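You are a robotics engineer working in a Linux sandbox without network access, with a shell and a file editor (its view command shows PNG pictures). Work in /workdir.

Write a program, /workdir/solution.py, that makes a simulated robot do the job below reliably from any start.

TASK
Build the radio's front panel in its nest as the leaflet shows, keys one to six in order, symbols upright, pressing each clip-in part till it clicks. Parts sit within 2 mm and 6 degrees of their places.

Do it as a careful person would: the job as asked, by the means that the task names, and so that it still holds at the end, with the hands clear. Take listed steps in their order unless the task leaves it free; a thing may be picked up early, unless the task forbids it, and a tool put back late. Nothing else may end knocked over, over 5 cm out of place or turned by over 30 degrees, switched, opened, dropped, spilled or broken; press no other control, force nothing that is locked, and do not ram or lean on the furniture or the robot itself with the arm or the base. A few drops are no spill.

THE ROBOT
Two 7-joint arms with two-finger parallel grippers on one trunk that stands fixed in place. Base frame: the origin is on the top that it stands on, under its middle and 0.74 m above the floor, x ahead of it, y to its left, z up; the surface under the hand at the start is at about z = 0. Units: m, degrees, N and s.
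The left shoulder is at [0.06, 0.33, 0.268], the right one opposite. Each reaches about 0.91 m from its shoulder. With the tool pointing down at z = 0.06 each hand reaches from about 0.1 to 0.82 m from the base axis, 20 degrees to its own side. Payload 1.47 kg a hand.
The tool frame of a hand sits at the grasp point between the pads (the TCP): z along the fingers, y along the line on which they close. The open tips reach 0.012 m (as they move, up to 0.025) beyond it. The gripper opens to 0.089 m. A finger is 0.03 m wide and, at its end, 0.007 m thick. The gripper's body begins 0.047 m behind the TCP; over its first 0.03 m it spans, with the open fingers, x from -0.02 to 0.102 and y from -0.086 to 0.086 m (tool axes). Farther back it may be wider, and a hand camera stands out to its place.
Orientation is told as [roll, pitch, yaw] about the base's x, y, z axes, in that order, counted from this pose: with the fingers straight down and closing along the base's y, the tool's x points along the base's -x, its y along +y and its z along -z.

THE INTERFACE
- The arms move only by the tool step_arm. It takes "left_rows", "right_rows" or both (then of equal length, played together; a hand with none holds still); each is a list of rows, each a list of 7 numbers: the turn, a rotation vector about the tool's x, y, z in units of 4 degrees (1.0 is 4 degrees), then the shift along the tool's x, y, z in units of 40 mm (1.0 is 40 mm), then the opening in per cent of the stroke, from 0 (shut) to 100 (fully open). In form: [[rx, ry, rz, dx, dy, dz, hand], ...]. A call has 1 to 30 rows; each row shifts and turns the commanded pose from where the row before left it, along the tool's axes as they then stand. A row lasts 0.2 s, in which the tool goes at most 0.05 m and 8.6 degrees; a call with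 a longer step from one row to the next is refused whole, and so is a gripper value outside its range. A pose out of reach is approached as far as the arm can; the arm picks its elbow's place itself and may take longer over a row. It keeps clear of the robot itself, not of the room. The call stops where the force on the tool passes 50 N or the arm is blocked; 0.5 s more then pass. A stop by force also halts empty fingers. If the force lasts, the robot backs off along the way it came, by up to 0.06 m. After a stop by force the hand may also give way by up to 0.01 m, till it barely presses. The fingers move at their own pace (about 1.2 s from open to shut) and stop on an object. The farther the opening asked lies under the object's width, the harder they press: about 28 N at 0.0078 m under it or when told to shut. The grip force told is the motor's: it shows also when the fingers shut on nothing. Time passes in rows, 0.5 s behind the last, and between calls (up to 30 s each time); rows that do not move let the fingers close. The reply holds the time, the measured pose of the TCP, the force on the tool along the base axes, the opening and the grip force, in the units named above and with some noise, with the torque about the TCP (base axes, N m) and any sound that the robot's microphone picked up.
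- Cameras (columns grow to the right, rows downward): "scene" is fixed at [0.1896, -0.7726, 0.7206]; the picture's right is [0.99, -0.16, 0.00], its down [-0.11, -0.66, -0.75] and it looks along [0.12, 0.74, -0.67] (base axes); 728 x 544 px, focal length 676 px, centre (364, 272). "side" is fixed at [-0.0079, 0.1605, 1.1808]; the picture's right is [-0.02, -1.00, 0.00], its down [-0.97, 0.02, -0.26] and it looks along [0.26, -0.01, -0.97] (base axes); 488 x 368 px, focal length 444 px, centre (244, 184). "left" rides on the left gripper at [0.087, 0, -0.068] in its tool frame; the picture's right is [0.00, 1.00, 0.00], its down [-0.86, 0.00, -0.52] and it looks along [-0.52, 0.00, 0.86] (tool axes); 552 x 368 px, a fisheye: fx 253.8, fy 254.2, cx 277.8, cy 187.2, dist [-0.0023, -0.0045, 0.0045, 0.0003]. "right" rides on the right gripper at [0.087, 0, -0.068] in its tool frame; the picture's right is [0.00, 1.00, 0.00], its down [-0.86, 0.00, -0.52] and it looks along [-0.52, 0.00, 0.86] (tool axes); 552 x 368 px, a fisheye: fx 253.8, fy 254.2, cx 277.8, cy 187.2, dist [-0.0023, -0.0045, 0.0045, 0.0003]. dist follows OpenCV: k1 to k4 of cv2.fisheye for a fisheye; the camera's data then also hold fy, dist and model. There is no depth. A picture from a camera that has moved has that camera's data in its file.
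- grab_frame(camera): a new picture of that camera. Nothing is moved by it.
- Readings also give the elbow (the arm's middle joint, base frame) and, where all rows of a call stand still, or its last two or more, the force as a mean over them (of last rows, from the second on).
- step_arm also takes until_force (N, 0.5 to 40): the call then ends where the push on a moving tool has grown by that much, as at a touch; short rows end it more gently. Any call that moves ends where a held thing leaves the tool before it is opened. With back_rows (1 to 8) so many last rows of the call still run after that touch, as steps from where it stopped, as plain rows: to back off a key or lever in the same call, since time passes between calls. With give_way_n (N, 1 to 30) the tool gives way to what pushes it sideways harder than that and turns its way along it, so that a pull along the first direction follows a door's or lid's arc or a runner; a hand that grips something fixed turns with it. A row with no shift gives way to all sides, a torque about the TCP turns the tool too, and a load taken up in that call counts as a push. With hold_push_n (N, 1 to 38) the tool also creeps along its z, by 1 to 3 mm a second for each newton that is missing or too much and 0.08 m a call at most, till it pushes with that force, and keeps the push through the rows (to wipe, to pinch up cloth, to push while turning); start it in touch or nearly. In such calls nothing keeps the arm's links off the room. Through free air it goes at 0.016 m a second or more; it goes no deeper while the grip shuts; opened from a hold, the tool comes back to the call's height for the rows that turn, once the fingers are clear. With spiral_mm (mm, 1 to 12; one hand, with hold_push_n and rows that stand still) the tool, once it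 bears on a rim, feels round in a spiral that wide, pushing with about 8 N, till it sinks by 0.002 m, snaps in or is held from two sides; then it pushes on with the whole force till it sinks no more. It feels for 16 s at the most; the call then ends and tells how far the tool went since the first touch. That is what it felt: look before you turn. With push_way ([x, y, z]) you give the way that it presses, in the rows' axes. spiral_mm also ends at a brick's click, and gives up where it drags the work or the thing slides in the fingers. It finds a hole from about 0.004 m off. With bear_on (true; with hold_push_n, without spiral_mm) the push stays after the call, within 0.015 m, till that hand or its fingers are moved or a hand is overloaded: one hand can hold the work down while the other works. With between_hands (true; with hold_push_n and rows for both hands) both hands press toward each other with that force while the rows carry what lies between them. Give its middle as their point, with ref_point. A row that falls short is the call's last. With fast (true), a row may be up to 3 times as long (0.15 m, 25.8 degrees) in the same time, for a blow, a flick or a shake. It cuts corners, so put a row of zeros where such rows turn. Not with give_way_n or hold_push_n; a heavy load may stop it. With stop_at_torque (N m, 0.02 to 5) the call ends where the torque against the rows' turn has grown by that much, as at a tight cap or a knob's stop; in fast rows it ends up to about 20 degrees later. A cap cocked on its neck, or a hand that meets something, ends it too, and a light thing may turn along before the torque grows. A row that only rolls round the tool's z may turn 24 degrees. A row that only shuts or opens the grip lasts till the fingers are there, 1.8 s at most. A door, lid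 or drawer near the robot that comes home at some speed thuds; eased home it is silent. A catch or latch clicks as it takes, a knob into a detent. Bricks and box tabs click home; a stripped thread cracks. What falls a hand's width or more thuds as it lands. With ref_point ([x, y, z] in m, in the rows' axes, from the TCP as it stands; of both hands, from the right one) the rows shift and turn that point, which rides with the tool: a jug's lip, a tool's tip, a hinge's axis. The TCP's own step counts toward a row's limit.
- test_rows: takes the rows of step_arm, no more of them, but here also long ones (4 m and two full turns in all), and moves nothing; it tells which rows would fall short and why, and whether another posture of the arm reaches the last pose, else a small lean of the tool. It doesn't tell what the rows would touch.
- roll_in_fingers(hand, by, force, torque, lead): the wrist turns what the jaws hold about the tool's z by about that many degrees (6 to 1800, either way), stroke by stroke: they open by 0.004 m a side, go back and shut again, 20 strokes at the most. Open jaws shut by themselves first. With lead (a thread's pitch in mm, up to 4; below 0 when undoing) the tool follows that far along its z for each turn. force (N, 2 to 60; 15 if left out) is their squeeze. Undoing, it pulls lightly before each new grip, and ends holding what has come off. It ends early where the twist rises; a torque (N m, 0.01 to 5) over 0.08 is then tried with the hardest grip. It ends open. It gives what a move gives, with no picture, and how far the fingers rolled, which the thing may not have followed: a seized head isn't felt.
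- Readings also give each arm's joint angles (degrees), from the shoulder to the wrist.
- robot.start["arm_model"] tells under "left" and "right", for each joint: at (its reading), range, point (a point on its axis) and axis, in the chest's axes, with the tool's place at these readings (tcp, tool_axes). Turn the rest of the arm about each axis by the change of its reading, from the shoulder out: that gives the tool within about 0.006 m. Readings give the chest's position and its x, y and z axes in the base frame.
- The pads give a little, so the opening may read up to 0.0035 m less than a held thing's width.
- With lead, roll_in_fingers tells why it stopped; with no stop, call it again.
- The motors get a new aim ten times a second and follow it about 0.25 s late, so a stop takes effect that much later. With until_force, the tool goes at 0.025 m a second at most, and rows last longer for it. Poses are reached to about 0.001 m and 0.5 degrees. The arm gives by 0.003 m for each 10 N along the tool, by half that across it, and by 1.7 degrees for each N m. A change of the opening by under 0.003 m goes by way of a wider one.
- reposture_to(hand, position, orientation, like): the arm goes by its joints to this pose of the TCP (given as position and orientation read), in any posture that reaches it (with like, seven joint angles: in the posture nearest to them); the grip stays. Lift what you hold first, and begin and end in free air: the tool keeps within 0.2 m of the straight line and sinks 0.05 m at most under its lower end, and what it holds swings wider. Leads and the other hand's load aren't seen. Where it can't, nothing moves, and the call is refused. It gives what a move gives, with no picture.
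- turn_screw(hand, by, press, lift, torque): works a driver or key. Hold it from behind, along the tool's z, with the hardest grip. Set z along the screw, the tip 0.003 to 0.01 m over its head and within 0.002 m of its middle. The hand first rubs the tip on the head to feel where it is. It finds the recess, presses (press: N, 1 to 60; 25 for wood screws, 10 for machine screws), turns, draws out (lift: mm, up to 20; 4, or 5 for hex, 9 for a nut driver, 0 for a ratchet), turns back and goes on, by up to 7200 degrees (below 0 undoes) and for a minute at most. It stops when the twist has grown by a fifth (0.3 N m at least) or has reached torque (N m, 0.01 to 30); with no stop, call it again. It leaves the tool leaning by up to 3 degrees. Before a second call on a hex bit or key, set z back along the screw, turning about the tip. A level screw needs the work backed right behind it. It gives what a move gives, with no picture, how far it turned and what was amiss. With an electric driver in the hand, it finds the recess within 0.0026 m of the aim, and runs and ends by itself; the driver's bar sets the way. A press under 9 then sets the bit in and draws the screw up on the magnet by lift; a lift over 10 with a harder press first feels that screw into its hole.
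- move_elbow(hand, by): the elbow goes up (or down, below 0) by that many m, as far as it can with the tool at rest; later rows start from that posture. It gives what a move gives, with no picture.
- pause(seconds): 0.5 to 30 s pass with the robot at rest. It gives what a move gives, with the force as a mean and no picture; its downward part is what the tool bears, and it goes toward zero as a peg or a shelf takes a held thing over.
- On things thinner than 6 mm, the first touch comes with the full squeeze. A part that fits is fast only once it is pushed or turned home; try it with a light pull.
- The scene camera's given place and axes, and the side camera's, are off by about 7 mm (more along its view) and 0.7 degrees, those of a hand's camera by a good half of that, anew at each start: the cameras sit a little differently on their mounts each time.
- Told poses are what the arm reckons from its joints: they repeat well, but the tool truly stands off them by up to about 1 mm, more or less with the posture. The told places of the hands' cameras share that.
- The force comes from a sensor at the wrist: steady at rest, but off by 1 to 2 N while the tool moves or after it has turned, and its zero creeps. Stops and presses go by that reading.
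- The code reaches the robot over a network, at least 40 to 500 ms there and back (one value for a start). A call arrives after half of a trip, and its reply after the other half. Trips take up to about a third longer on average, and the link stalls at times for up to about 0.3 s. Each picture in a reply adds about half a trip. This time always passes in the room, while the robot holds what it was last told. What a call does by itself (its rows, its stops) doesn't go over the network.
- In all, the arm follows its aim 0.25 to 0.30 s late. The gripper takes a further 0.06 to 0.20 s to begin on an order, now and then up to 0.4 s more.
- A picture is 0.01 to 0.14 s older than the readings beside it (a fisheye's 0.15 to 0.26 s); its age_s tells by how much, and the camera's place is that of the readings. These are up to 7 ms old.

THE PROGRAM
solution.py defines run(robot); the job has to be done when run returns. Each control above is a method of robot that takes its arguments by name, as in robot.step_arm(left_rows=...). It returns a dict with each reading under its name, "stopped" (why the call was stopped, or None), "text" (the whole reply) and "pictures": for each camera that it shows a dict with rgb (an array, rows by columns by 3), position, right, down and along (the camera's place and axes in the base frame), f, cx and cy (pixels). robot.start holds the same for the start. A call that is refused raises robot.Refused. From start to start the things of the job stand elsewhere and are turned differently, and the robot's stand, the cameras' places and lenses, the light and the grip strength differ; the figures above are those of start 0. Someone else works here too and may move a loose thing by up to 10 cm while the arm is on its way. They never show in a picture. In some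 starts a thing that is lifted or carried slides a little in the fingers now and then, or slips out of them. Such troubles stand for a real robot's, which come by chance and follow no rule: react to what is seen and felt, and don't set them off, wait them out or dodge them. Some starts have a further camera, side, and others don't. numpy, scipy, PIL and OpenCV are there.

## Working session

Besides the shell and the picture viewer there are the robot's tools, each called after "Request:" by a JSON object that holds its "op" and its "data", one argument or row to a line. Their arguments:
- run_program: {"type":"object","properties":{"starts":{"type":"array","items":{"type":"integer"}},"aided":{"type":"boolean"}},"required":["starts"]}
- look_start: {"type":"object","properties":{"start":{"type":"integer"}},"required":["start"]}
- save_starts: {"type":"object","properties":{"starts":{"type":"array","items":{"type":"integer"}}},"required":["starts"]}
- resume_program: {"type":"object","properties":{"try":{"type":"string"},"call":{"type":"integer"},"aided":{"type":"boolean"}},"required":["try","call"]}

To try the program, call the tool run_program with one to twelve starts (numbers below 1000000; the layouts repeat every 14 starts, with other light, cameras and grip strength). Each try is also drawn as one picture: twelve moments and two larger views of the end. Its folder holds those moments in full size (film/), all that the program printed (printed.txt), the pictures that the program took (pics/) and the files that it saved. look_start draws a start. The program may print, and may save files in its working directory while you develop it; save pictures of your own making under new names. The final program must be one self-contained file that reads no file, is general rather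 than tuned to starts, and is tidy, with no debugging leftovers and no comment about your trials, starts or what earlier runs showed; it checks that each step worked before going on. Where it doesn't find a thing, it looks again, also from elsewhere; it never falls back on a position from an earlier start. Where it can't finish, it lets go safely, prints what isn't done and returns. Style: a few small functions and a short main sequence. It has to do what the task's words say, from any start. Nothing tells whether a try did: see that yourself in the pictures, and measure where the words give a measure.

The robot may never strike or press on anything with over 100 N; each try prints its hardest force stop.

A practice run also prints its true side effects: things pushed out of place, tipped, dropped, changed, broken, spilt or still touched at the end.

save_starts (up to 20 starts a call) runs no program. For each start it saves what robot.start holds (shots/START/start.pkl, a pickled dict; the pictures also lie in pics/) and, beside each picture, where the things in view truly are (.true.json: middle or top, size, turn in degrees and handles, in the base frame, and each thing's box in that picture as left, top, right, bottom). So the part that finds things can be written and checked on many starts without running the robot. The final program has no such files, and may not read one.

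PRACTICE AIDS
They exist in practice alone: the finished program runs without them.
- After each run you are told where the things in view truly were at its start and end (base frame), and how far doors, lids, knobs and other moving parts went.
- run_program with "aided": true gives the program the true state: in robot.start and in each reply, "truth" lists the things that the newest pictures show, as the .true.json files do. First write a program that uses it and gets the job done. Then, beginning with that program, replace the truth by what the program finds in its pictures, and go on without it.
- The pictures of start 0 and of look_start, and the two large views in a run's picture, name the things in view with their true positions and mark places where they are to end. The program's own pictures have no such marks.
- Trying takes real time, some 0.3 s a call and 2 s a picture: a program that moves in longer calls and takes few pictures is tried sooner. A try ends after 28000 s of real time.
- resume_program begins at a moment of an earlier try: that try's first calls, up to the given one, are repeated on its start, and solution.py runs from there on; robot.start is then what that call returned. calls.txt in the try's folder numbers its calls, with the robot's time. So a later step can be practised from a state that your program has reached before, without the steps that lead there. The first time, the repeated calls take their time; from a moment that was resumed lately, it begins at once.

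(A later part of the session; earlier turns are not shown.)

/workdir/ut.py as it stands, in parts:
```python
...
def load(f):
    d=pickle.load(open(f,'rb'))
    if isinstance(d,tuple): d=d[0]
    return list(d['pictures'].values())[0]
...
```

Request:
{"op": "run_program", "data": {
  "starts": [182,183,186,187,188,190,195],
  "aided": true
}}

```text
start 182: the program ran to its end; ended at 1007 s after 508 calls; force stops 0; side effects: none; picture: runs/025_start182/film.png
truly, at the start (base frame, m): white light guide middle [0.39, -0.192, 0.012], turned -108.0 degrees; silver knob ring middle [0.168, 0.331, 0.004], turned -47.0 degrees; silver knob ring middle [0.135, 0.424, 0.004], turned -3.0 degrees; display middle [0.408, 0.137, 0.007], turned 68.0 degrees; number one key middle [0.149, -0.005, 0.01], turned -47.0 degrees; number two key middle [0.434, 0.045, 0.01], turned -74.0 degrees; number three key middle [0.205, -0.154, 0.01], turned -109.0 degrees; number four key middle [0.2, 0.01, 0.01], turned -120.0 degrees; number five key middle [0.291, -0.115, 0.01], turned -72.0 degrees; number six key middle [0.244, -0.078, 0.01], turned -91.0 degrees; red power key middle [0.175, -0.052, 0.01], turned -65.0 degrees; blue eject key middle [0.174, -0.232, 0.01], turned 47.0 degrees; black bezel middle [0.398, 0.531, 0.009], turned 180.0 degrees; silver slot trim middle [0.361, 0.382, 0.006], turned 56.0 degrees; black fascia knob middle [0.156, 0.078, 0.01], turned 6.0 degrees; black fascia knob middle [0.4, -0.369, 0.01], turned -71.0 degrees
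truly, at the end (base frame, m): white light guide middle [0.303, 0.17, 0.022], turned -90.0 degrees; silver knob ring middle [0.255, 0.265, 0.038], turned -96.0 degrees; silver knob ring middle [0.255, 0.074, 0.038], turned -92.0 degrees; display middle [0.303, 0.17, 0.031], turned -90.0 degrees; number one key middle [0.241, 0.225, 0.03], turned -90.0 degrees; number two key middle [0.241, 0.203, 0.03], turned -90.0 degrees; number three key middle [0.241, 0.181, 0.03], turned -90.0 degrees; number four key middle [0.241, 0.159, 0.03], turned -90.0 degrees; number five key middle [0.241, 0.137, 0.03], turned -90.0 degrees; number six key middle [0.241, 0.115, 0.03], turned -90.0 degrees; red power key middle [0.307, 0.262, 0.03], turned -90.0 degrees; blue eject key middle [0.307, 0.078, 0.03], turned -90.0 degrees; black bezel middle [0.287, 0.17, 0.037], turned -90.0 degrees; silver slot trim middle [0.34, 0.17, 0.04], turned 90.0 degrees; black fascia knob middle [0.255, 0.074, 0.048], turned -11.0 degrees; black fascia knob middle [0.255, 0.266, 0.048], turned 0.0 degrees
key 2: it is not in the fingers
key 2: it is not in the fingers
key 2: it lies awkwardly
key 2: it lies awkwardly
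The front panel is built.
dev: robot time 1006.7 real 1355 cpu 195 MB 365

start 183: the program ran to its end; ended at 818 s after 410 calls; force stops 0; side effects: none; picture: runs/025_start183/film.png
truly, at the start (base frame, m): white light guide middle [0.616, -0.361, 0.012], turned -58.0 degrees; silver knob ring middle [-0.065, -0.116, 0.004], turned 173.0 degrees; silver knob ring middle [0.085, -0.146, 0.004], turned 110.0 degrees; display middle [0.709, -0.264, 0.007], turned 179.0 degrees; number one key middle [0.389, -0.352, 0.01], turned -96.0 degrees; number two key middle [0.426, -0.12, 0.01], turned -76.0 degrees; number three key middle [0.537, -0.275, 0.01], turned -133.0 degrees; number four key middle [0.353, -0.388, 0.01], turned -72.0 degrees; number five key middle [0.42, -0.291, 0.01], turned 37.0 degrees; number six key middle [0.547, -0.23, 0.01], turned -40.0 degrees; red power key middle [0.347, -0.455, 0.01], turned -30.0 degrees; blue eject key middle [0.511, -0.491, 0.01], turned -45.0 degrees; black bezel middle [0.188, 0.206, 0.009], turned 20.0 degrees; silver slot trim middle [0.171, -0.307, 0.006], turned -54.0 degrees; black fascia knob middle [0.479, -0.537, 0.01], turned 165.0 degrees; black fascia knob middle [0.269, -0.392, 0.01], turned -12.0 degrees
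truly, at the end (base frame, m): white light guide middle [0.306, -0.16, 0.022], turned -45.0 degrees; silver knob ring middle [0.204, -0.127, 0.038], turned 105.0 degrees; silver knob ring middle [0.34, -0.262, 0.038], turned 161.0 degrees; display middle [0.306, -0.16, 0.031], turned -45.0 degrees; number one key middle [0.223, -0.165, 0.03], turned -45.0 degrees; number two key middle [0.239, -0.181, 0.03], turned -45.0 degrees; number three key middle [0.255, -0.197, 0.03], turned -46.0 degrees; number four key middle [0.27, -0.212, 0.03], turned -45.0 degrees; number five key middle [0.286, -0.228, 0.03], turned -46.0 degrees; number six key middle [0.301, -0.243, 0.03], turned -45.0 degrees; red power key middle [0.244, -0.093, 0.03], turned -45.0 degrees; blue eject key middle [0.374, -0.223, 0.03], turned -45.0 degrees; black bezel middle [0.295, -0.172, 0.037], turned -45.0 degrees; silver slot trim middle [0.332, -0.134, 0.04], turned -45.0 degrees; black fascia knob middle [0.204, -0.127, 0.048], turned -92.0 degrees; black fascia knob middle [0.34, -0.262, 0.048], turned 11.0 degrees
slot trim: it lies awkwardly
The front panel is built.
dev: robot time 817.6 real 1087 cpu 140 MB 376

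start 186: the program ran to its end; ended at 1164 s after 508 calls; force stops 0; side effects: none; picture: runs/025_start186/film.png
truly, at the start (base frame, m): white light guide middle [0.39, -0.199, 0.012], turned -87.0 degrees; silver knob ring middle [0.137, 0.212, 0.004], turned -174.0 degrees; silver knob ring middle [0.426, 0.321, 0.004], turned -35.0 degrees; display middle [0.098, -0.128, 0.007], turned -136.0 degrees; number one key middle [0.179, -0.006, 0.01], turned -161.0 degrees; number two key middle [0.214, -0.003, 0.01], turned -111.0 degrees; number three key middle [0.354, -0.079, 0.01], turned -111.0 degrees; number four key middle [0.142, -0.014, 0.01], turned -58.0 degrees; number five key middle [0.219, -0.143, 0.01], turned -69.0 degrees; number six key middle [0.288, -0.026, 0.01], turned -75.0 degrees; red power key middle [0.204, -0.216, 0.01], turned -108.0 degrees; blue eject key middle [0.306, -0.227, 0.01], turned -99.0 degrees; black bezel middle [0.548, 0.467, 0.009], turned 13.0 degrees; silver slot trim middle [0.284, 0.441, 0.006], turned -168.0 degrees; black fascia knob middle [0.374, -0.029, 0.01], turned 151.0 degrees; black fascia knob middle [0.466, -0.271, 0.01], turned -47.0 degrees
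truly, at the end (base frame, m): white light guide middle [0.303, 0.17, 0.022], turned -90.0 degrees; silver knob ring middle [0.255, 0.074, 0.038], turned -167.0 degrees; silver knob ring middle [0.255, 0.266, 0.038], turned -54.0 degrees; display middle [0.303, 0.17, 0.031], turned -90.0 degrees; number one key middle [0.241, 0.225, 0.03], turned -90.0 degrees; number two key middle [0.241, 0.203, 0.03], turned -90.0 degrees; number three key middle [0.241, 0.181, 0.03], turned -90.0 degrees; number four key middle [0.241, 0.159, 0.03], turned -90.0 degrees; number five key middle [0.241, 0.137, 0.03], turned -90.0 degrees; number six key middle [0.241, 0.115, 0.03], turned -90.0 degrees; red power key middle [0.307, 0.262, 0.03], turned -90.0 degrees; blue eject key middle [0.307, 0.078, 0.03], turned -90.0 degrees; black bezel middle [0.287, 0.17, 0.037], turned -90.0 degrees; silver slot trim middle [0.34, 0.17, 0.04], turned 90.0 degrees; black fascia knob middle [0.255, 0.266, 0.048], turned -176.0 degrees; black fascia knob middle [0.255, 0.074, 0.048], turned 6.0 degrees
display: it is not in the fingers
display: it lies awkwardly
display: it is not in the fingers
The front panel is built.
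dev: robot time 1163.8 real 1546 cpu 227 MB 399

start 187: the program ran to its end; ended at 666 s after 360 calls; force stops 0; side effects: none; picture: runs/025_start187/film.png
truly, at the start (base frame, m): white light guide middle [0.394, -0.193, 0.012], turned -91.0 degrees; silver knob ring middle [0.14, 0.263, 0.004], turned -141.0 degrees; silver knob ring middle [0.242, 0.541, 0.004], turned -147.0 degrees; display middle [0.382, -0.075, 0.007], turned 89.0 degrees; number one key middle [0.4, 0.046, 0.01], turned -94.0 degrees; number two key middle [0.219, -0.033, 0.01], turned -84.0 degrees; number three key middle [0.194, -0.12, 0.01], turned -110.0 degrees; number four key middle [0.161, 0.119, 0.01], turned -89.0 degrees; number five key middle [0.235, -0.132, 0.01], turned -95.0 degrees; number six key middle [0.259, -0.019, 0.01], turned -103.0 degrees; red power key middle [0.305, -0.096, 0.01], turned -93.0 degrees; blue eject key middle [0.26, -0.229, 0.01], turned -71.0 degrees; black bezel middle [0.451, 0.414, 0.009], turned 7.0 degrees; silver slot trim middle [0.284, 0.692, 0.006], turned 132.0 degrees; black fascia knob middle [0.244, -0.296, 0.01], turned 149.0 degrees; black fascia knob middle [0.512, -0.277, 0.01], turned 121.0 degrees
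truly, at the end (base frame, m): white light guide middle [0.303, 0.17, 0.022], turned -90.0 degrees; silver knob ring middle [0.256, 0.266, 0.038], turned -120.0 degrees; silver knob ring middle [0.255, 0.074, 0.038], turned 51.0 degrees; display middle [0.303, 0.17, 0.031], turned -90.0 degrees; number one key middle [0.241, 0.225, 0.03], turned -90.0 degrees; number two key middle [0.241, 0.203, 0.03], turned -90.0 degrees; number three key middle [0.241, 0.181, 0.03], turned -90.0 degrees; number four key middle [0.241, 0.159, 0.03], turned -90.0 degrees; number five key middle [0.241, 0.137, 0.03], turned -90.0 degrees; number six key middle [0.241, 0.115, 0.03], turned -90.0 degrees; red power key middle [0.307, 0.262, 0.03], turned -90.0 degrees; blue eject key middle [0.307, 0.078, 0.03], turned -90.0 degrees; black bezel middle [0.287, 0.17, 0.037], turned -90.0 degrees; silver slot trim middle [0.34, 0.17, 0.04], turned 90.0 degrees; black fascia knob middle [0.255, 0.074, 0.048], turned 166.0 degrees; black fascia knob middle [0.255, 0.266, 0.048], turned -136.0 degrees
The front panel is built.
dev: robot time 665.6 real 871 cpu 118 MB 373

start 188: the program ran to its end; ended at 999 s after 534 calls; force stops 0; side effects: none; picture: runs/025_start188/film.png
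truly, at the start (base frame, m): white light guide middle [0.609, -0.3, 0.007], turned -21.0 degrees; silver knob ring middle [0.44, -0.047, 0.004], turned -89.0 degrees; silver knob ring middle [0.112, -0.234, 0.004], turned 83.0 degrees; display middle [0.331, -0.471, 0.007], turned 33.0 degrees; number one key middle [0.517, -0.262, 0.01], turned -121.0 degrees; number two key middle [0.425, -0.35, 0.01], turned -33.0 degrees; number three key middle [0.478, -0.272, 0.01], turned -30.0 degrees; number four key middle [0.254, -0.339, 0.01], turned 36.0 degrees; number five key middle [0.387, -0.408, 0.01], turned -76.0 degrees; number six key middle [0.539, -0.213, 0.01], turned -10.0 degrees; red power key middle [0.568, -0.443, 0.01], turned -24.0 degrees; blue eject key middle [0.458, -0.472, 0.01], turned -61.0 degrees; black bezel middle [0.155, 0.124, 0.009], turned -66.0 degrees; silver slot trim middle [-0.056, -0.095, 0.006], turned 96.0 degrees; black fascia knob middle [0.233, -0.286, 0.01], turned 106.0 degrees; black fascia knob middle [0.551, -0.53, 0.01], turned -168.0 degrees
truly, at the end (base frame, m): white light guide middle [0.306, -0.161, 0.022], turned -45.0 degrees; silver knob ring middle [0.341, -0.262, 0.038], turned -95.0 degrees; silver knob ring middle [0.205, -0.126, 0.038], turned 107.0 degrees; display middle [0.306, -0.16, 0.031], turned -45.0 degrees; number one key middle [0.223, -0.165, 0.03], turned -45.0 degrees; number two key middle [0.239, -0.181, 0.03], turned -45.0 degrees; number three key middle [0.255, -0.197, 0.03], turned -45.0 degrees; number four key middle [0.27, -0.212, 0.03], turned -45.0 degrees; number five key middle [0.286, -0.228, 0.03], turned -45.0 degrees; number six key middle [0.301, -0.243, 0.03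], turned -45.0 degrees; red power key middle [0.244, -0.093, 0.03], turned -45.0 degrees; blue eject key middle [0.374, -0.223, 0.03], turned -45.0 degrees; black bezel middle [0.295, -0.172, 0.037], turned -45.0 degrees; silver slot trim middle [0.332, -0.134, 0.04], turned -45.0 degrees; black fascia knob middle [0.204, -0.127, 0.048], turned 93.0 degrees; black fascia knob middle [0.34, -0.262, 0.048], turned -93.0 degrees
light guide: the fingers met something
light guide: the fingers met something
light guide: the fingers met something
light guide: the fingers met something
power key: it is not in the fingers
slot trim: it lies awkwardly
The front panel is built.
dev: robot time 998.6 real 1372 cpu 212 MB 389

start 190: the program ran to its end; ended at 741 s after 380 calls; force stops 0; side effects: none; picture: runs/025_start190/film.png
truly, at the start (base frame, m): white light guide middle [0.637, -0.375, 0.012], turned -57.0 degrees; silver knob ring middle [-0.173, 0.023, 0.004], turned 67.0 degrees; silver knob ring middle [0.026, -0.097, 0.004], turned 27.0 degrees; display middle [0.239, -0.369, 0.007], turned 30.0 degrees; number one key middle [0.326, -0.376, 0.01], turned -15.0 degrees; number two key middle [0.488, -0.231, 0.01], turned -47.0 degrees; number three key middle [0.416, -0.372, 0.01], turned -51.0 degrees; number four key middle [0.442, -0.295, 0.01], turned -7.0 degrees; number five key middle [0.465, -0.261, 0.01], turned -126.0 degrees; number six key middle [0.523, -0.35, 0.01], turned -69.0 degrees; red power key middle [0.602, -0.435, 0.01], turned -115.0 degrees; blue eject key middle [0.544, -0.312, 0.01], turned 140.0 degrees; black bezel middle [0.154, 0.129, 0.009], turned -37.0 degrees; silver slot trim middle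 [0.368, -0.084, 0.006], turned -25.0 degrees; black fascia knob middle [0.343, -0.518, 0.01], turned -27.0 degrees; black fascia knob middle [0.401, -0.451, 0.01], turned 173.0 degrees
truly, at the end (base frame, m): white light guide middle [0.306, -0.16, 0.022], turned -45.0 degrees; silver knob ring middle [0.204, -0.126, 0.038], turned -49.0 degrees; silver knob ring middle [0.339, -0.262, 0.038], turned -75.0 degrees; display middle [0.306, -0.161, 0.031], turned -45.0 degrees; number one key middle [0.223, -0.165, 0.03], turned -45.0 degrees; number two key middle [0.239, -0.181, 0.03], turned -45.0 degrees; number three key middle [0.255, -0.197, 0.03], turned -45.0 degrees; number four key middle [0.27, -0.212, 0.03], turned -45.0 degrees; number five key middle [0.286, -0.228, 0.03], turned -45.0 degrees; number six key middle [0.301, -0.243, 0.03], turned -45.0 degrees; red power key middle [0.244, -0.093, 0.03], turned -45.0 degrees; blue eject key middle [0.374, -0.223, 0.03], turned -45.0 degrees; black bezel middle [0.295, -0.172, 0.037], turned -45.0 degrees; silver slot trim middle [0.332, -0.134, 0.04], turned -45.0 degrees; black fascia knob middle [0.34, -0.262, 0.048], turned 30.0 degrees; black fascia knob middle [0.204, -0.127, 0.048], turned -90.0 degrees
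The front panel is built.
dev: robot time 740.5 real 962 cpu 147 MB 373

start 195: the program ran to its end; ended at 891 s after 421 calls; force stops 0; side effects: none; picture: runs/025_start195/film.png
truly, at the start (base frame, m): white light guide middle [0.624, -0.362, 0.012], turned -55.0 degrees; silver knob ring middle [-0.069, -0.06, 0.004], turned -172.0 degrees; silver knob ring middle [-0.046, 0.225, 0.004], turned 177.0 degrees; display middle [0.414, -0.093, 0.007], turned 163.0 degrees; number one key middle [0.389, -0.403, 0.01], turned -44.0 degrees; number two key middle [0.512, -0.253, 0.01], turned -58.0 degrees; number three key middle [0.447, -0.307, 0.01], turned -16.0 degrees; number four key middle [0.411, -0.321, 0.01], turned -15.0 degrees; number five key middle [0.394, -0.478, 0.01], turned -155.0 degrees; number six key middle [0.372, -0.345, 0.01], turned -21.0 degrees; red power key middle [0.495, -0.387, 0.01], turned -15.0 degrees; blue eject key middle [0.534, -0.32, 0.01], turned -38.0 degrees; black bezel middle [0.13, 0.096, 0.009], turned 150.0 degrees; silver slot trim middle [-0.037, -0.155, 0.006], turned 17.0 degrees; black fascia knob middle [0.569, -0.488, 0.01], turned -12.0 degrees; black fascia knob middle [0.608, -0.255, 0.01], turned -52.0 degrees
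truly, at the end (base frame, m): white light guide middle [0.306, -0.161, 0.022], turned -45.0 degrees; silver knob ring middle [0.204, -0.126, 0.038], turned 73.0 degrees; silver knob ring middle [0.34, -0.262, 0.038], turned -67.0 degrees; display middle [0.306, -0.16, 0.031], turned -45.0 degrees; number one key middle [0.223, -0.165, 0.03], turned -45.0 degrees; number two key middle [0.239, -0.181, 0.03], turned -45.0 degrees; number three key middle [0.255, -0.197, 0.03], turned -45.0 degrees; number four key middle [0.27, -0.212, 0.03], turned -45.0 degrees; number five key middle [0.286, -0.228, 0.03], turned -46.0 degrees; number six key middle [0.301, -0.243, 0.03], turned -45.0 degrees; red power key middle [0.244, -0.093, 0.03], turned -45.0 degrees; blue eject key middle [0.374, -0.223, 0.03], turned -45.0 degrees; black bezel middle [0.295, -0.172, 0.037], turned -45.0 degrees; silver slot trim middle [0.332, -0.134, 0.04], turned 135.0 degrees; black fascia knob middle [0.204, -0.127, 0.048], turned 64.0 degrees; black fascia knob middle [0.34, -0.262, 0.048], turned -66.0 degrees
left ring: no hand can get there
The front panel is built.
dev: robot time 890.8 real 1140 cpu 146 MB 379
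```

```bash
cd /workdir && cat nt.sh nd.sh sh.sh; grep -n "== \|TROUBLE" runs/025_start188/notes.txt | head -14 | cut -c1-150; awk '/== light guide/{f=1} /== display/{f=0} f' runs/025_start188/notes.txt | grep -v "examine\|variant\|repo \|paus" | cut -c1-260
```

```text
#!/bin/sh
# nt.sh dir from to [width]
awk -v a=${2:-0} -v b=${3:-99999} '{ if (match($0,/#[0-9]+/)) { n=substr($0,RSTART+1,RLENGTH-1)+0; if (n>=a && n<=b) print } }' runs/$1/notes.txt | grep -v "^      \.\|    symbol\|    examine\|variant\| guess" | sed 's/  */ /g; s/\.0 / /g' | cut -c1-${4:-170}
#!/bin/sh
./nt.sh $1 ${2:-0} ${3:-99999} 400 | grep -v "==\| down\| more\| held\| feel\|calibrate\|leaflet\| nest <\|crowded\|no route\|REFUSED" | sed 's/^[0-9]*s //; s/\([0-9]\)\.[0-9]\([ >]\)/\1\2/g; s/\(0\.[0-9][0-9]\)[0-9]/\1/g; s/\. / /g; s/\.\]/]/g; s/TROUBLE/!!/; s/TRUE /T/g; s/ | /|/' | cut -c1-${4:-140}
#!/bin/sh
# sh.sh dir from to [width]
awk -v a=$2 -v b=$3 '{ if (match($0,/#[0-9]+/)) { n=substr($0,RSTART+1,RLENGTH-1)+0; if (n>=a && n<=b) print } }' $1/notes.txt | grep -v "   examine\|   symbol\| guess" | sed 's/^      \. //; s/stopped in row \([0-9]*\) ([a-z]* hand): the force on the tool changed by as much as was asked; the commanded pose now[ l]*/UF\1 /' | cut -c1-${4:-200}
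17:62s #34 == light guide 
78:185s #92 TROUBLE the fingers met something  TRUE [ 609. -300.    7.] -21.0 14
79:185s #92 == light guide 
99:229s #114 TROUBLE the fingers met something  TRUE [ 609. -300.    7.] -21.0 14
100:229s #114 == light guide 
120:273s #136 TROUBLE the fingers met something  TRUE [ 609. -300.    7.] -21.0 14
121:273s #136 == light guide 
141:316s #158 TROUBLE the fingers met something  TRUE [ 609. -300.    7.] -21.0 14
142:316s #158 == light guide 
177:381s #192 == display 
204:422s #211 == key 1 
236:458s #231 == key 2 
270:493s #251 == key 3 
302:528s #271 == key 4 
62s #34 == light guide 
62s #34  guess 0 None 0.765 [ 0.28 -0.33  0.01]
69s #37  guess 0.519 [ 0.33 -0.48  0.  ] 0.809 [0.16 0.01 0.01]
76s #40  guess 0.854 [-0.1  -0.27  0.01] 0.876 [ 0.66 -0.36  0.01]
88s #46  close <-102.3 -289.8 10.0 | 0.0 0.0 134.8> 0.793 0.688 1 0  TRUE [ 609. -300.    7.] -21.0 14
111s #58  study <-104.6 -309.4 23.6 | -9.2 28.6 -11.3> 0.707 0.284 0 0  TRUE [ 609. -300.    7.] -21.0 14
111s #58  guess 0.528 [0.17 0.2  0.  ] 0.748 [-0.15  0.01  0.01]
121s #62  guess 0.528 [0.17 0.2  0.  ] 0.895 [ 0.66 -0.38  0.01]
140s #70  guess 0.950 [ 0.61 -0.3   0.  ] 0.437 [-0.05  0.2   0.01]
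148s #73  close <610.2 -301.3 0.0 | 0.0 0.0 159.3> 0.954 0.792 1 0  TRUE [ 609. -300.    7.] -21.0 14
172s #85  study <608.9 -299.8 6.4 | 13.5 -0.0 159.2> 0.920 0.725 0 0  TRUE [ 609. -300.    7.] -21.0 14
      . #87 178.2 step r [ 609.1 -300.4   96.5] [0.1, -0.1, 159.0] F[-0.1, -0.4, 0.8] g53.6/0.0  
179s #89  hover <608.8 -300.1 6.4 | 13.5 -0.0 159.3> 0.960 right <0.0 0.0 24.0 | -0.0 0.0 0.0> 52.222 True  TRUE [ 609. -300.    7.] -21.0 14
      . #90 181.0 step r [ 608.5 -301.5   48.6] [0.1, -0.2, 159.0] F[-0.4, 0.0, 1.1] g53.6/0.1  
      . #91 183.2 step r [ 609.1 -301.6   32. ] [0.1, -0.1, 158.9] F[-0.3, -0.3, 0.6] g54.1/0.2 stopped in row 8 (right hand): the force on the tool changed by as much as was asked; the commanded pose now l 
      . #92 185.0 step r [ 608.4 -301.4   96.5] [0.1, 0.0, 159.0] F[0.3, -0.2, -0.5] g53.6/0.1  
185s #92 TROUBLE the fingers met something  TRUE [ 609. -300.    7.] -21.0 14
185s #92 == light guide 
185s #92  guess 0.951 [ 0.61 -0.3   0.  ] 0.319 [ 0.89 -0.34  0.01]
191s #95  close <608.7 -300.7 0.0 | 0.0 0.0 159.3> 0.956 0.772 1 0  TRUE [ 609. -300.    7.] -21.0 14
215s #107  study <609.0 -300.0 6.5 | 13.4 0.0 159.3> 0.921 0.741 0 0  TRUE [ 609. -300.    7.] -21.0 14
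      . #109 221.7 step r [ 609.2 -301.3   96.7] [0.2, 0.0, 159.2] F[0.0, -0.2, 0.2] g53.6/0.1  
223s #111  hover <608.7 -300.5 6.5 | 13.4 0.0 159.3> 0.970 right <-0.0 0.0 23.9 | 0.0 0.0 -0.0> 51.500 True  TRUE [ 609. -300.    7.] -21.0 14
      . #112 224.5 step r [ 608.6 -301.6   49.2] [0.2, -0.1, 159.2] F[0.1, 0.1, 0.1] g53.6/0.1  
      . #113 226.8 step r [ 609.  -301.4   31.9] [0.3, 0.0, 159.2] F[-0.2, -0.1, 0.7] g54.1/0.0 stopped in row 8 (right hand): the force on the tool changed by as much as was asked; the commanded pose now l 
      . #114 228.6 step r [ 608.6 -301.3   96.4] [0.2, 0.0, 159.2] F[0.1, -0.5, -0.1] g53.6/0.0  
229s #114 TROUBLE the fingers met something  TRUE [ 609. -300.    7.] -21.0 14
229s #114 == light guide 
229s #114  guess 0.951 [ 0.61 -0.3   0.  ] 0.319 [ 0.89 -0.34  0.01]
235s #117  close <608.8 -300.6 0.0 | 0.0 0.0 159.4> 0.956 0.756 1 0  TRUE [ 609. -300.    7.] -21.0 14
259s #129  study <608.8 -300.0 6.4 | -13.5 0.0 -20.8> 0.923 0.729 0 0  TRUE [ 609. -300.    7.] -21.0 14
      . #131 266.1 step r [ 609.  -301.3   96.6] [-0.2, -0.1, -20.7] F[0.6, -0.5, -0.9] g53.6/0.0  
267s #133  hover <608.8 -300.0 6.4 | -13.5 0.0 -20.8> 0.960 right <-0.0 -0.0 24.1 | -0.0 0.0 -0.0> 52.657 True  TRUE [ 609. -300.    7.] -21.0 14
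      . #134 268.9 step r [ 608.6 -300.7   48.5] [-0.2, -0.1, -20.7] F[0.3, -0.6, -1.0] g53.6/0.1  
      . #135 271.2 step r [ 609.  -301.2   32.1] [-0.2, -0.1, -20.7] F[-0.5, 0.1, 0.6] g54.1/0.0 stopped in row 8 (right hand): the force on the tool changed by as much as was asked; the commanded pose now l 
      . #136 273.0 step r [ 609.  -301.3   95.5] [-0.2, -0.2, -20.7] F[-0.2, 0.2, -0.1] g53.6/0.0  
273s #136 TROUBLE the fingers met something  TRUE [ 609. -300.    7.] -21.0 14
273s #136 == light guide 
273s #136  guess 0.952 [ 0.61 -0.3   0.  ] 0.319 [ 0.89 -0.34  0.01]
280s #139  close <609.0 -300.5 0.0 | 0.0 0.0 159.3> 0.956 0.746 1 0  TRUE [ 609. -300.    7.] -21.0 14
302s #151  study <608.9 -300.1 6.4 | 13.6 0.0 159.3> 0.921 0.797 0 0  TRUE [ 609. -300.    7.] -21.0 14
      . #153 309.2 step r [ 608.5 -301.2   96.5] [-0.2, 0.0, -20.7] F[-0.2, 0.1, 0.0] g53.6/0.0  
310s #155  hover <608.7 -300.2 6.4 | 13.6 0.0 159.2> 0.960 right <-0.0 0.0 24.1 | 0.0 0.0 180.0> 52.524 True  TRUE [ 609. -300.    7.] -21.0 14
      . #156 312.0 step r [ 608.9 -300.9   48.9] [-0.2, 0.0, -20.7] F[0.2, -0.2, 0.4] g53.6/0.0  
      . #157 314.3 step r [ 608.9 -301.1   31.7] [-0.3, 0.0, -20.7] F[-0.4, 0.2, 1.0] g54.1/0.6 stopped in row 8 (right hand): the force on the tool changed by as much as was asked; the commanded pose now l 
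      . #158 316.1 step r [ 608.7 -300.9   96.1] [-0.2, 0.0, -20.6] F[-0.3, 0.3, 0.3] g53.6/0.0  
316s #158 TROUBLE the fingers met something  TRUE [ 609. -300.    7.] -21.0 14
316s #158 == light guide 
316s #158  guess 0.954 [ 0.61 -0.3   0.  ] 0.319 [ 0.89 -0.34  0.01]
323s #161  close <609.3 -300.6 0.0 | 0.0 0.0 159.3> 0.955 0.797 1 0  TRUE [ 609. -300.    7.] -21.0 14
344s #173  study <608.7 -300.6 6.4 | -11.8 0.1 -20.9> 0.921 0.631 0 0  TRUE [ 609. -300.    7.] -21.0 14
      . #175 352.1 step r [ 636.7 -312.6   96.2] [0.0, 0.1, -21.0] F[0.0, 0.2, 0.7] g53.6/0.0  
353s #177  hover <608.7 -300.4 6.4 | -11.8 0.1 -20.9> 0.947 right <30.0 -0.0 23.5 | 0.0 0.0 -0.0> 52.649 True  TRUE [ 609. -300.    7.] -21.0 14
      . #178 354.9 step r [ 636.4 -312.3   48.5] [0.0, 0.1, -21.0] F[-0.2, 0.1, 0.5] g53.6/0.1  
      . #179 357.3 step r [ 636.5 -312.    23.3] [0.0, 0.1, -21.0] F[0.0, -0.1, 0.1] g53.6/0.0  
      . #180 359.0 step r [ 636.6 -312.1   23.7] [0.0, 0.0, -21.0] F[0.4, 0.0, 0.2] g43.2/8.2  
      . #181 360.8 step r [ 636.5 -311.5   95.3] [0.0, 0.1, -21.0] F[0.4, 0.0, -0.4] g43.2/8.3  
      . #183 364.9 step r [ 327.8 -182.4   61.8] [0.3, 0.1, -45.3] F[-0.3, -0.2, -0.3] g43.2/9.1  
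      . #184 365.7 step r [ 328.2 -182.3   57.4] [0.3, 0.1, -45.3] F[-0.2, -0.5, -0.2] g43.2/8.5  
      . #185 368.2 step r [ 328.3 -182.1   51.5] [0.2, 0.1, -45.3] F[-0.3, 0.1, 0.8] g43.2/8.8 stopped in row 10 (right hand): the force on the tool changed by as much as was asked; the commanded pose now  
368s #185  down [0.48 0.05 7.34]  TRUE [ 306. -160.   35.] -45.0 14
      . #186 369.3 step r [ 328.5 -181.9   51.5] [0.3, 0.1, -45.3] F[-0.2, 0.3, -0.1] g47.1/0.0  
      . #187 370.9 step r [ 327.7 -182.4   99.7] [0.3, 0.1, -45.3] F[-0.4, 0.4, -0.3] g47.1/0.2  
      . #189 373.6 step r [ 306.3 -161.1  100.2] [-0.1, 0.1, -45.3] F[0.0, 0.5, -0.1] g0.0/19.0  
      . #190 374.8 step r [ 305.8 -161.4   64.1] [-0.2, 0.1, -45.3] F[-0.1, 0.6, -0.1] g0.0/18.7  
      . #191 379.2 step r [ 306.5 -161.    48.4] [-0.1, 0.1, -45.3] F[0.1, -0.4, 0.3] g0.0/18.8 stopped in row 19 (right hand): the force on the tool changed by as much as was asked; the commanded pose now  
379s #191  feel light guide 0.000  TRUE [ 306. -161.   22.] -45.0 0
      . #192 380.6 step r [ 305.8 -161.4   99.7] [-0.1, 0.1, -45.3] F[0.2, -0.4, -0.1] g0.0/18.0  
381s #192  done   TRUE [ 306. -161.   22.] -45.0 0
```

```bash
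cd /workdir && cat src/a_*.py src/b_*.py
```

```text
"""Builds the radio's front panel in its nest, part by part, in the leaflet's order.

A part's own frame has its origin in the middle of its underside, x to the right and y up as its
symbol is read.  Shapes are given in mm; poses are 4 x 4 matrices in m in the base frame.
"""
import functools
import itertools
from contextlib import suppress
from dataclasses import dataclass, replace

import cv2
import numpy as np
from numpy.linalg import inv, norm
from scipy.sparse.csgraph import dijkstra
from scipy.spatial.distance import cdist
from scipy.spatial.transform import Rotation

MM = 1e-3
DOWN = np.diag([-1.0, 1.0, -1.0, 1.0])  # the tool's axes with the fingers straight down
STROKE = 0.0888


# ---------------------------------------------------------------- geometry

def twist(v):
    """The pose with the shift v[:3] and the rotation vector v[3:]."""
    T = np.eye(4)
    T[:3, :3] = cv2.Rodrigues(np.array(v[3:], float))[0]
    T[:3, 3] = v[:3]
    return T


def pose(x=0.0, y=0.0, z=0.0, yaw=0.0):
    return twist([x, y, z, 0, 0, np.radians(yaw)])


def turn(roll=0.0, pitch=0.0):
    return twist([0, 0, 0, np.radians(roll), np.radians(pitch), 0])


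def apply(T, points):
    return np.asarray(points) @ T[:3, :3].T + T[:3, 3]


def rotvec(T):
    return Rotation.from_matrix(T[..., :3, :3]).as_rotvec()


def heading(v):
    return np.degrees(np.arctan2(v[..., 1], v[..., 0]))


def wrap(angle):
    return (angle + 180) % 360 - 180


def grid(*axes):
    return np.array(list(itertools.product(*axes)), float)


def fingertip(gap):
    """How far the fingertips reach beyond the TCP at this opening."""
    return np.interp(gap, [0, 0.012, 0.025, 0.0359, 0.0489, 0.0667, STROKE],
                     [0.024, 0.025, 0.025, 0.0242, 0.0229, 0.0192, 0.0121])


def tilt(T):
    return np.degrees(np.arccos(np.clip(T[..., 2, 2], -1, 1)))


def box_gaps(balls, box):
    """Each ball's distance from a box, given as (frame, lowest corner, highest corner)."""
    frame, low, high = box
    centres = apply(inv(frame), balls[..., :3])
    beyond = np.maximum(low - centres, centres - high)
    return norm(np.maximum(beyond, 0), axis=-1) + np.minimum(beyond.max(-1), 0) - balls[..., 3]


# ---------------------------------------------------------------- shapes

BENCH = np.float32([85, 120, 155])
WHITE, GREY, BLACK, BEIGE = (185, 182, 172), (120, 118, 112), (30, 30, 33), (150, 143, 130)
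RED, BLUE, NAVY, ORANGE, GREEN = (160, 35, 35), (30, 55, 130), (45, 58, 95), (210, 110, 50), (35, 85, 45)
ANY = (np.nan,) * 3  # a colour that can't be relied on


def rect(width, depth, x=0, y=0):
    return np.array([[-1, -1], [1, -1], [1, 1], [-1, 1]]) * [width / 2, depth / 2] + [x, y]


def disc(diameter, x=0, y=0):
    angles = np.arange(32) * np.pi / 16
    return np.c_[np.cos(angles), np.sin(angles)] * diameter / 2 + [x, y]


class Prism:
    """A block with a convex outline and holes, and the colours of its level and steep faces.  A shape is a list of these."""

    def __init__(self, outline, low, high, top, side=None, holes=()):
        self.loops = [loop * MM for loop in (outline, *holes)]
        self.z = np.array([low, high]) * MM
        self.top, self.side = top, side or top
        points, ways = [], []
        for loop in self.loops:
            lower, upper = (np.c_[loop, np.full(len(loop), z)] for z in self.z)
            lines = list(zip(upper, np.roll(upper, 1, 0)))
            if high - low > 0.3:
                lines += [*zip(lower, np.roll(lower, 1, 0)), *zip(lower, upper)]
            for a, b in lines:
                count = int(norm(b - a) / (1.5 * MM)) + 1
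                points.append(np.linspace(a, b, 2 * count + 1)[1::2])
                ways.append(np.tile((b - a) / norm(b - a), (count, 1)))
        self.edges = np.stack([np.vstack(points), np.vstack(ways)], 1)

    def cast(self, eye, rays):
        """How far each ray goes till it meets the block, and whether it meets its top or underside."""
        def span(loop):
            normals = (np.roll(loop, -1, 0) - loop)[:, ::-1] * [1, -1]
            rate = normals @ rays[:, :2].T + 1e-15
            t = np.sum(normals * (loop - eye[:2]), 1, keepdims=True) / rate
            return np.where(rate < 0, t, -99).max(0), np.where(rate > 0, t, 99).min(0)

        levels = (self.z[:, None] - eye[2]) / (rays[:, 2] + 1e-15)
        enter, leave = span(self.loops[0])
        enter, leave = np.maximum(enter, levels.min(0)), np.minimum(leave, levels.max(0))
        for hole in self.loops[1:]:
            a, b = span(hole)
            enter = np.where((a < enter) & (enter < b), b, enter)
        return np.where((enter < leave) & (enter > 0), enter, np.inf), enter == levels.min(0)


def trace(scene, eye, rays):
    """The distance and the colour that each ray meets in a list of (shape, pose)."""
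    depth, colour = np.full(len(rays), np.inf), np.tile(BENCH, (len(rays), 1))
    for shape, T in scene:
        local = apply(inv(T), eye), rays @ T[:3, :3]
        for prism in shape:
            distance, on_top = prism.cast(*local)
            nearer = distance < depth
            depth[nearer] = distance[nearer]
            colour[nearer] = np.where(on_top[nearer, None] == (abs(T[2, 2]) > 0.4), prism.top, prism.side)
    return depth, colour


def heights(scene, points):
    """How high the scene, or else the bench, is under each point."""
    sky = np.r_[points.reshape(-1, 3)[0, :2], 50]
    depth = trace(scene, sky, points.reshape(-1, 3) * [1, 1, 0] - sky)[0]
    return 50 * np.maximum(1 - depth, 0).reshape(points.shape[:-1])


def outline(shape):
    return np.vstack([prism.edges[:, 0] for prism in shape])


def extent(shape):
    return norm(outline(shape), axis=1).max()


def finger_shape(gap):
    y, z = gap / 2 / MM, fingertip(gap) / MM
    return [Prism(rect(width + 3, thick + 2, 0, side * (y + thick / 2)), z - far, z - near + 1, ANY)
            for side in (-1, 1) for width, thick, near, far in ((30, 7, 0, 45), (32, 15, 13, 45), (40, 90, 33, 100))
            ] + [Prism(rect(70, 130), -100, -47, ANY)]


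def key_shape(width, depth, colour):
    return [Prism(rect(width, depth), 0, 18, colour), Prism(rect(width - 1.8, depth - 1.8), 18, 19, colour)]


KEY_SEATS = [(22 * i - 55, -46) for i in range(6)]
SHAFTS = [(-96, -32), (96, -32)]
NEST = [Prism(rect(274, 163), 0, 11.3, BEIGE, ANY), Prism(rect(242, 131), 19, 20.4, GREEN),
        Prism(rect(243, 132), 11.3, 28.6, BLACK, holes=[rect(235, 124.6)]),
        Prism(rect(131.3, 19.3, 0, -46), 20.4, 26.2, WHITE, GREY, [rect(17.3, 15.3, *at) for at in KEY_SEATS]),
        *(Prism(rect(w + 4, d + 4, x, y), 20.4, top, WHITE, GREY, [rect(w, d, x, y)])
          for w, d, x, y, top in ((101, 45, 0, 16, 27.6), (29.3, 17.3, -92, 20, 26.2), (23.3, 17.3, 92, 20, 26.2))),
        *(Prism(rect(16, 26, *at), 0, 26, ANY) for at in grid((-129, 129), (-50, 50))),
        *(Prism(rect(width, width, *at), 0, top, ANY) for at in SHAFTS for width, top in ((15, 39), (7, 52)))]
GUIDE = [Prism(rect(100, 44), 0, 4, WHITE, GREY)]
DISPLAY = [Prism(rect(100, 44), 0, 13.4, WHITE, GREY), Prism(rect(98.6, 42.6), 13.4, 14, WHITE),
           Prism(rect(94.3, 33.2, 0, 2.1), 14, 14.05, NAVY), Prism(rect(40, 4.4, 0, -18), 14, 14.05, ORANGE)]
NUMBER_KEY, POWER_KEY, EJECT_KEY = key_shape(16, 14, BLACK), key_shape(28, 16, RED), key_shape(22, 16, BLUE)
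BEZEL = [Prism(rect(243, 132), 0, 5.5, BLACK, holes=[
             rect(101.6, 45.7, 0, 16), rect(127.8, 15.7, 0, -46), rect(29.6, 17.6, -92, 20), rect(23.6, 17.6, 92, 20),
             *(disc(16.5, *at) for at in SHAFTS)]),
         Prism(rect(80, 12, 0, -22), 5.5, 17, BLACK), Prism(rect(141, 15, 0, 53), 5.5, 10, BLACK, holes=[rect(137, 11, 0, 53)])]
TRIM = [Prism(rect(136, 10), 0, 12, WHITE, ANY), Prism(rect(126, 2.6), 12, 12.05, BLACK)]
RING = [Prism(disc(41), 0, 8, WHITE, ANY, [disc(35)]), Prism(disc(40), 0, 2.2, WHITE, ANY, [disc(16.7)])]
KNOB = [Prism(disc(31), 0, 18, BLACK), Prism(disc(29), 18, 19, BLACK), Prism(disc(25), 19, 19.05, WHITE, holes=[disc(21.5)])]
LEAFLET = [Prism(rect(420, 80, 0, 40), -0.1, 0, BEIGE), Prism(rect(400, 80, 0, 52), 0, 0.1, ANY),
           Prism(rect(480, 60, 0, 110), 0, 0.1, ANY)]
LEAFLET_LEAN = turn(roll=60)
LEAFLET_OUTLINE = [Prism(rect(450, 324, 0, 152), -5, 3, ANY), Prism(rect(460, 150, 0, 80), -175, 0, ANY)]
NEST_OUTLINE = [Prism(rect(277, 166), 0, 12, ANY), Prism(rect(276, 135), 12, 35, ANY)]

# The keys' symbols as pen strokes: x, y, x, y ... in tenths of a mm.
DIGITS = [[[-23, 22, 2, 35, 2, -34], [-21, -34, 23, -34]],
          [[-21, 23, -13, 33, 0, 36, 15, 32, 21, 20, 14, 5, -12, -16, -22, -33, 22, -33]],
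          [[-21, 24, -12, 34, 0, 36, 15, 32, 20, 21, 13, 7, -4, 1, 14, -4, 22, -18, 15, -32, 0, -36, -14, -32, -22, -22]],
          [[11, -35, 11, 35, 6, 35, -27, -17, 25, -17]],
          [[17, 35, -19, 35, -21, 3, 2, 9, 17, 3, 23, -13, 16, -29, -1, -35, -14, -32, -22, -23]],
          [[18, 27, 2, 36, -14, 29, -21, 8, -21, -14, -13, -31, 1, -36, 16, -30, 22, -14, 16, 2, 2, 8, -19, -2]]]
POWER = [disc(76, 0, -4)[np.arange(33) % 32], [0, 0, 0, 53]]
EJECT = [[-34, -2, 34, -2, 0, 39, -34, -2, 10, 14, 0, 22], [-40, -32, 40, -32, 40, -39, -40, -39]]


@dataclass(eq=False)
class Part:
    """A part and how it is fitted.  Lengths are in mm."""

    name: str
    shape: list
    size: tuple
    seat: tuple          # where its underside ends, in the nest's frame
    tips: tuple          # where the fingertips hold it, in its own frame
    across: float        # its width there
    entry: float         # the height over its seat from which it can meet what it fits
    turns: tuple = (0,)  # the ways round that it may sit
    symbol: list = None
    clips: bool = True
    fall: float = 0      # how far over its seat the fingers have to let it go
    squeeze: float = 10  # how much narrower than it the fingers are told to close

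    @property
    def middle(self):
        return np.array([0, 0, self.size[2] / 2 * MM])

    def seats(self, nest):
        return np.array([nest @ pose(*np.multiply(self.seat, MM), yaw) for yaw in self.turns])

    def poses(self, fineness, fallen):
        """The ways it may lie on the bench or on its rest, as far as a picture of this fineness tells them apart."""
        sweep = 180 if self.symbol else 360 / len(self.turns)
        count = 1 if self.turns == ANY_WAY else int(np.radians(sweep) * self.size[0] * MM / (3 * fineness)) + 1
        rests = [pose(), pose(z=0.01)] if self.shape is GUIDE else [pose()]
        if fallen and self.shape in (DISPLAY, BEZEL):
            rests.append(pose(z=0.014) @ turn(roll=180))
        return [pose(yaw=sweep * i / count) @ rest for rest in rests for i in range(count)]


FACES = np.array([turn(), turn(roll=90), turn(roll=-90), turn(pitch=90), turn(pitch=-90), turn(roll=180)])  # to lie on
ANY_WAY = tuple(range(0, 360, 18))
PARTS = [Part("light guide", GUIDE, (100, 44, 4), (0, 16, 20.4), (0, 0, -2.5), 44, 13, (0, 180), clips=False, fall=10.5, squeeze=4),
         Part("display", DISPLAY, (100, 44, 14), (0, 16, 24.4), (0, 0, 5.5), 44, 6),
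         *(Part(f"key {i + 1}", NUMBER_KEY, (16, 14, 19), (*at, 20.4), (6, 0, 9), 14, 9, symbol=DIGITS[i])
           for i, at in enumerate(KEY_SEATS)),
         Part("power key", POWER_KEY, (28, 16, 19), (-92, 20, 20.4), (0, 0, 9), 16, 9, symbol=POWER),
         Part("eject key", EJECT_KEY, (22, 16, 19), (92, 20, 20.4), (0, 0, 9), 16, 9, symbol=EJECT),
         Part("bezel", BEZEL, (243, 132, 17), (0, 0, 28.4), (0, -22, 10), 12, 14),
         Part("slot trim", TRIM, (136, 10, 12), (0, 53, 34.2), (0, 0, 6.5), 10, 8, (0, 180)),
         *(Part(f"{side} ring", RING, (41, 41, 8), (*at, 34), (0, 0, 1.5), 41, 8, ANY_WAY, clips=False)
           for side, at in zip(("left", "right"), SHAFTS)),
         *(Part(f"{side} knob", KNOB, (31, 31, 19), (*at, 38.5), (0, 0, 8), 31, 15, ANY_WAY)
           for side, at in zip(("left", "right"), SHAFTS))]
```

```bash
cd /workdir && cat dv.py; ls runs/025_start188/v00[7-9]*.pkl | head -20 | xargs -n1 basename | tr '\n' ' '; python3 - <<'E'
import pickle, cv2, numpy as np
ims=[]
for n in (73,76,79,82,85,89):
    c,p,_,_=pickle.load(open('/workdir/runs/025_start188/v%04d.pkl'%n,'rb'))
    im=cv2.imdecode(p['rgb'],1)[:,:,::-1]
    ims.append(cv2.resize(im[40:260,150:410],None,fx=2,fy=2,interpolation=cv2.INTER_CUBIC))
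cv2.imwrite('/workdir/v/a.png',np.vstack([np.hstack(ims[:3]),np.hstack(ims[3:])]))
E
```

```text
"dev helpers"
import glob,pickle,time,os,json,sys
for _f in sorted(glob.glob('/workdir/src/[a-h]_*.py')): exec(compile(open(_f).read(),_f,'exec'))
from vis import sheet,NOM
np.set_printoptions(suppress=True,precision=2,linewidth=220)
def toolof(d,s):
    T=pose(*d[s+'_position']); T[:3,:3]=Rotation.from_euler('xyz',d[s+'_orientation'],degrees=True).as_matrix(); return T@DOWN
def lv(f):
    d,l=pickle.load(open(f,'rb')); s=list(d['pictures'])[0]; return View(d['pictures'][s],toolof(l,s),NOM.copy(),l[s+'_finger_gap'],np.zeros((0,4)))
def sv(n,s):
    d=pickle.load(open(f'shots/{n}/start.pkl','rb')); return View(d['pictures'][s],toolof(d,s),NOM.copy(),d[s+'_finger_gap'],np.zeros((0,4)))
def over(v,things,z=2,crop=True,scene=(),gamma=0.8,found=False,text=None,pad=25):
    im=cv2.resize((255*(np.clip(v.rgb,0,255)/255)**gamma).astype(np.uint8)[...,::-1],None,fx=z,fy=z,interpolation=cv2.INTER_CUBIC); A=[]
    for shape,T in things:
        p,q,n,w=v.edges(shape,inv(v.camera)@T,1.5,scene)
        u=np.round((v.project(apply(T,p))+.5)*z-.5).astype(int); im[u[:,1],u[:,0]]=(0,0,255); A.append(u)
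        if found: u=np.round((q[w>0]+.5)*z-.5).astype(int); im[u[:,1],u[:,0]]=(0,255,0)
    A=np.vstack(A) if A else []
    if crop and len(A): a=np.maximum(A.min(0)-pad,0); b=A.max(0)+pad; im=im[a[1]:b[1],a[0]:b[0]].copy()
    if text: cv2.putText(im,text,(2,12),0,0.4,(0,255,255))
    return im
def xyy(T): return np.r_[T[:3,3]*1000,heading(T[:3,0])]
STARTS=sorted(int(x) for x in os.listdir('/workdir/shots'))
def rv(d,n,mount=None):
    "view n of a recorded run"
    s,p,l,tr=pickle.load(open(f'{d}/v{n:04d}.pkl','rb')); p['rgb']=cv2.imdecode(p['rgb'],1)
    if mount is None: mount=pickle.load(open(f'{d}/log.pkl','rb'))['cal'][s][0] if os.path.exists(f'{d}/log.pkl') else CAMERA
    v=View(p,toolof(l,s),mount,l[s+'_finger_gap'],np.zeros((0,4))); v.raw=p['rgb']; v.truth=tr; v.state=l; v.side=s; return v
def note(*a,**k): pass
class Rec:
    "a recorded run: cell at any call, views with body"
    class Refused(Exception): pass
    def __init__(s,d):
        s.dir=d if '/' in d else glob.glob(f'/workdir/runs/{d}*')[0]; s.L=pickle.load(open(s.dir+'/log.pkl','rb')); s.start=s.L['start']; s.log={n:(a,k,r) for n,a,k,r in s.L['log']}
        s.cell=Cell(s); s.cell.furnish(*s.L['scene'][:2]); s.pics=sorted(int(f[-8:-4]) for f in glob.glob(s.dir+'/v*.pkl'))
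        for a in s.cell.arms: a.mount,a.nest=s.L['cal'][a.side]
    def at(s,n):
        while n and 'left_position' not in s.log[n][2]: n-=1
        s.cell.state=s.log[n][2] if n else s.start; return s.cell
    def view(s,n):
        side=s.log[n][1]['camera']; c=s.at(n); a=c.arms[side=='right']; v=rv(s.dir,n,a.mount)
        v.body=np.vstack([c.stand,a.balls()[0,:len(ARM_BALLS)],*a.other.balls()]); return v
import re
def mounts(d):
    "calibration from notes"
    out={}
    for l in open(f'/workdir/runs/{d}/notes.txt'):
        if ' calibrate ' in l:
            side=l.split()[3]; x=np.array(re.findall(r'-?\d+\.?\d*',l[l.index('<'):]),float)
            out[side]=(CAMERA@twist(x[6:12]/1000),pose(*x[:3]/1000,x[5]))
    return out
def views(d,a,b):
    m=mounts(d); out=[]
    for f in sorted(glob.glob(f'/workdir/runs/{d}/v*.pkl')):
        n=int(f[-8:-4])
        if a<=n<=b:
            v=rv(f'/workdir/runs/{d}',n,CAMERA); v.mount,v.nest=m[v.side]; v.n=n; out.append(v)
    return out
def crop(v,at,r,z=3,gamma=0.8,text=None):
    u=v.project(np.array(at)); im=cv2.getRectSubPix(v.raw,(2*r,2*r),tuple(map(float,u))); im=cv2.resize(np.uint8(255*(im/255)**gamma)[...,::-1],None,fx=z,fy=z,interpolation=cv2.INTER_CUBIC)
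    cv2.putText(im,text or str(v.n),(2,12),0,0.4,(0,255,255)); return im
v0070.pkl v0073.pkl v0076.pkl v0079.pkl v0082.pkl v0085.pkl v0089.pkl v0095.pkl v0098.pkl 
```

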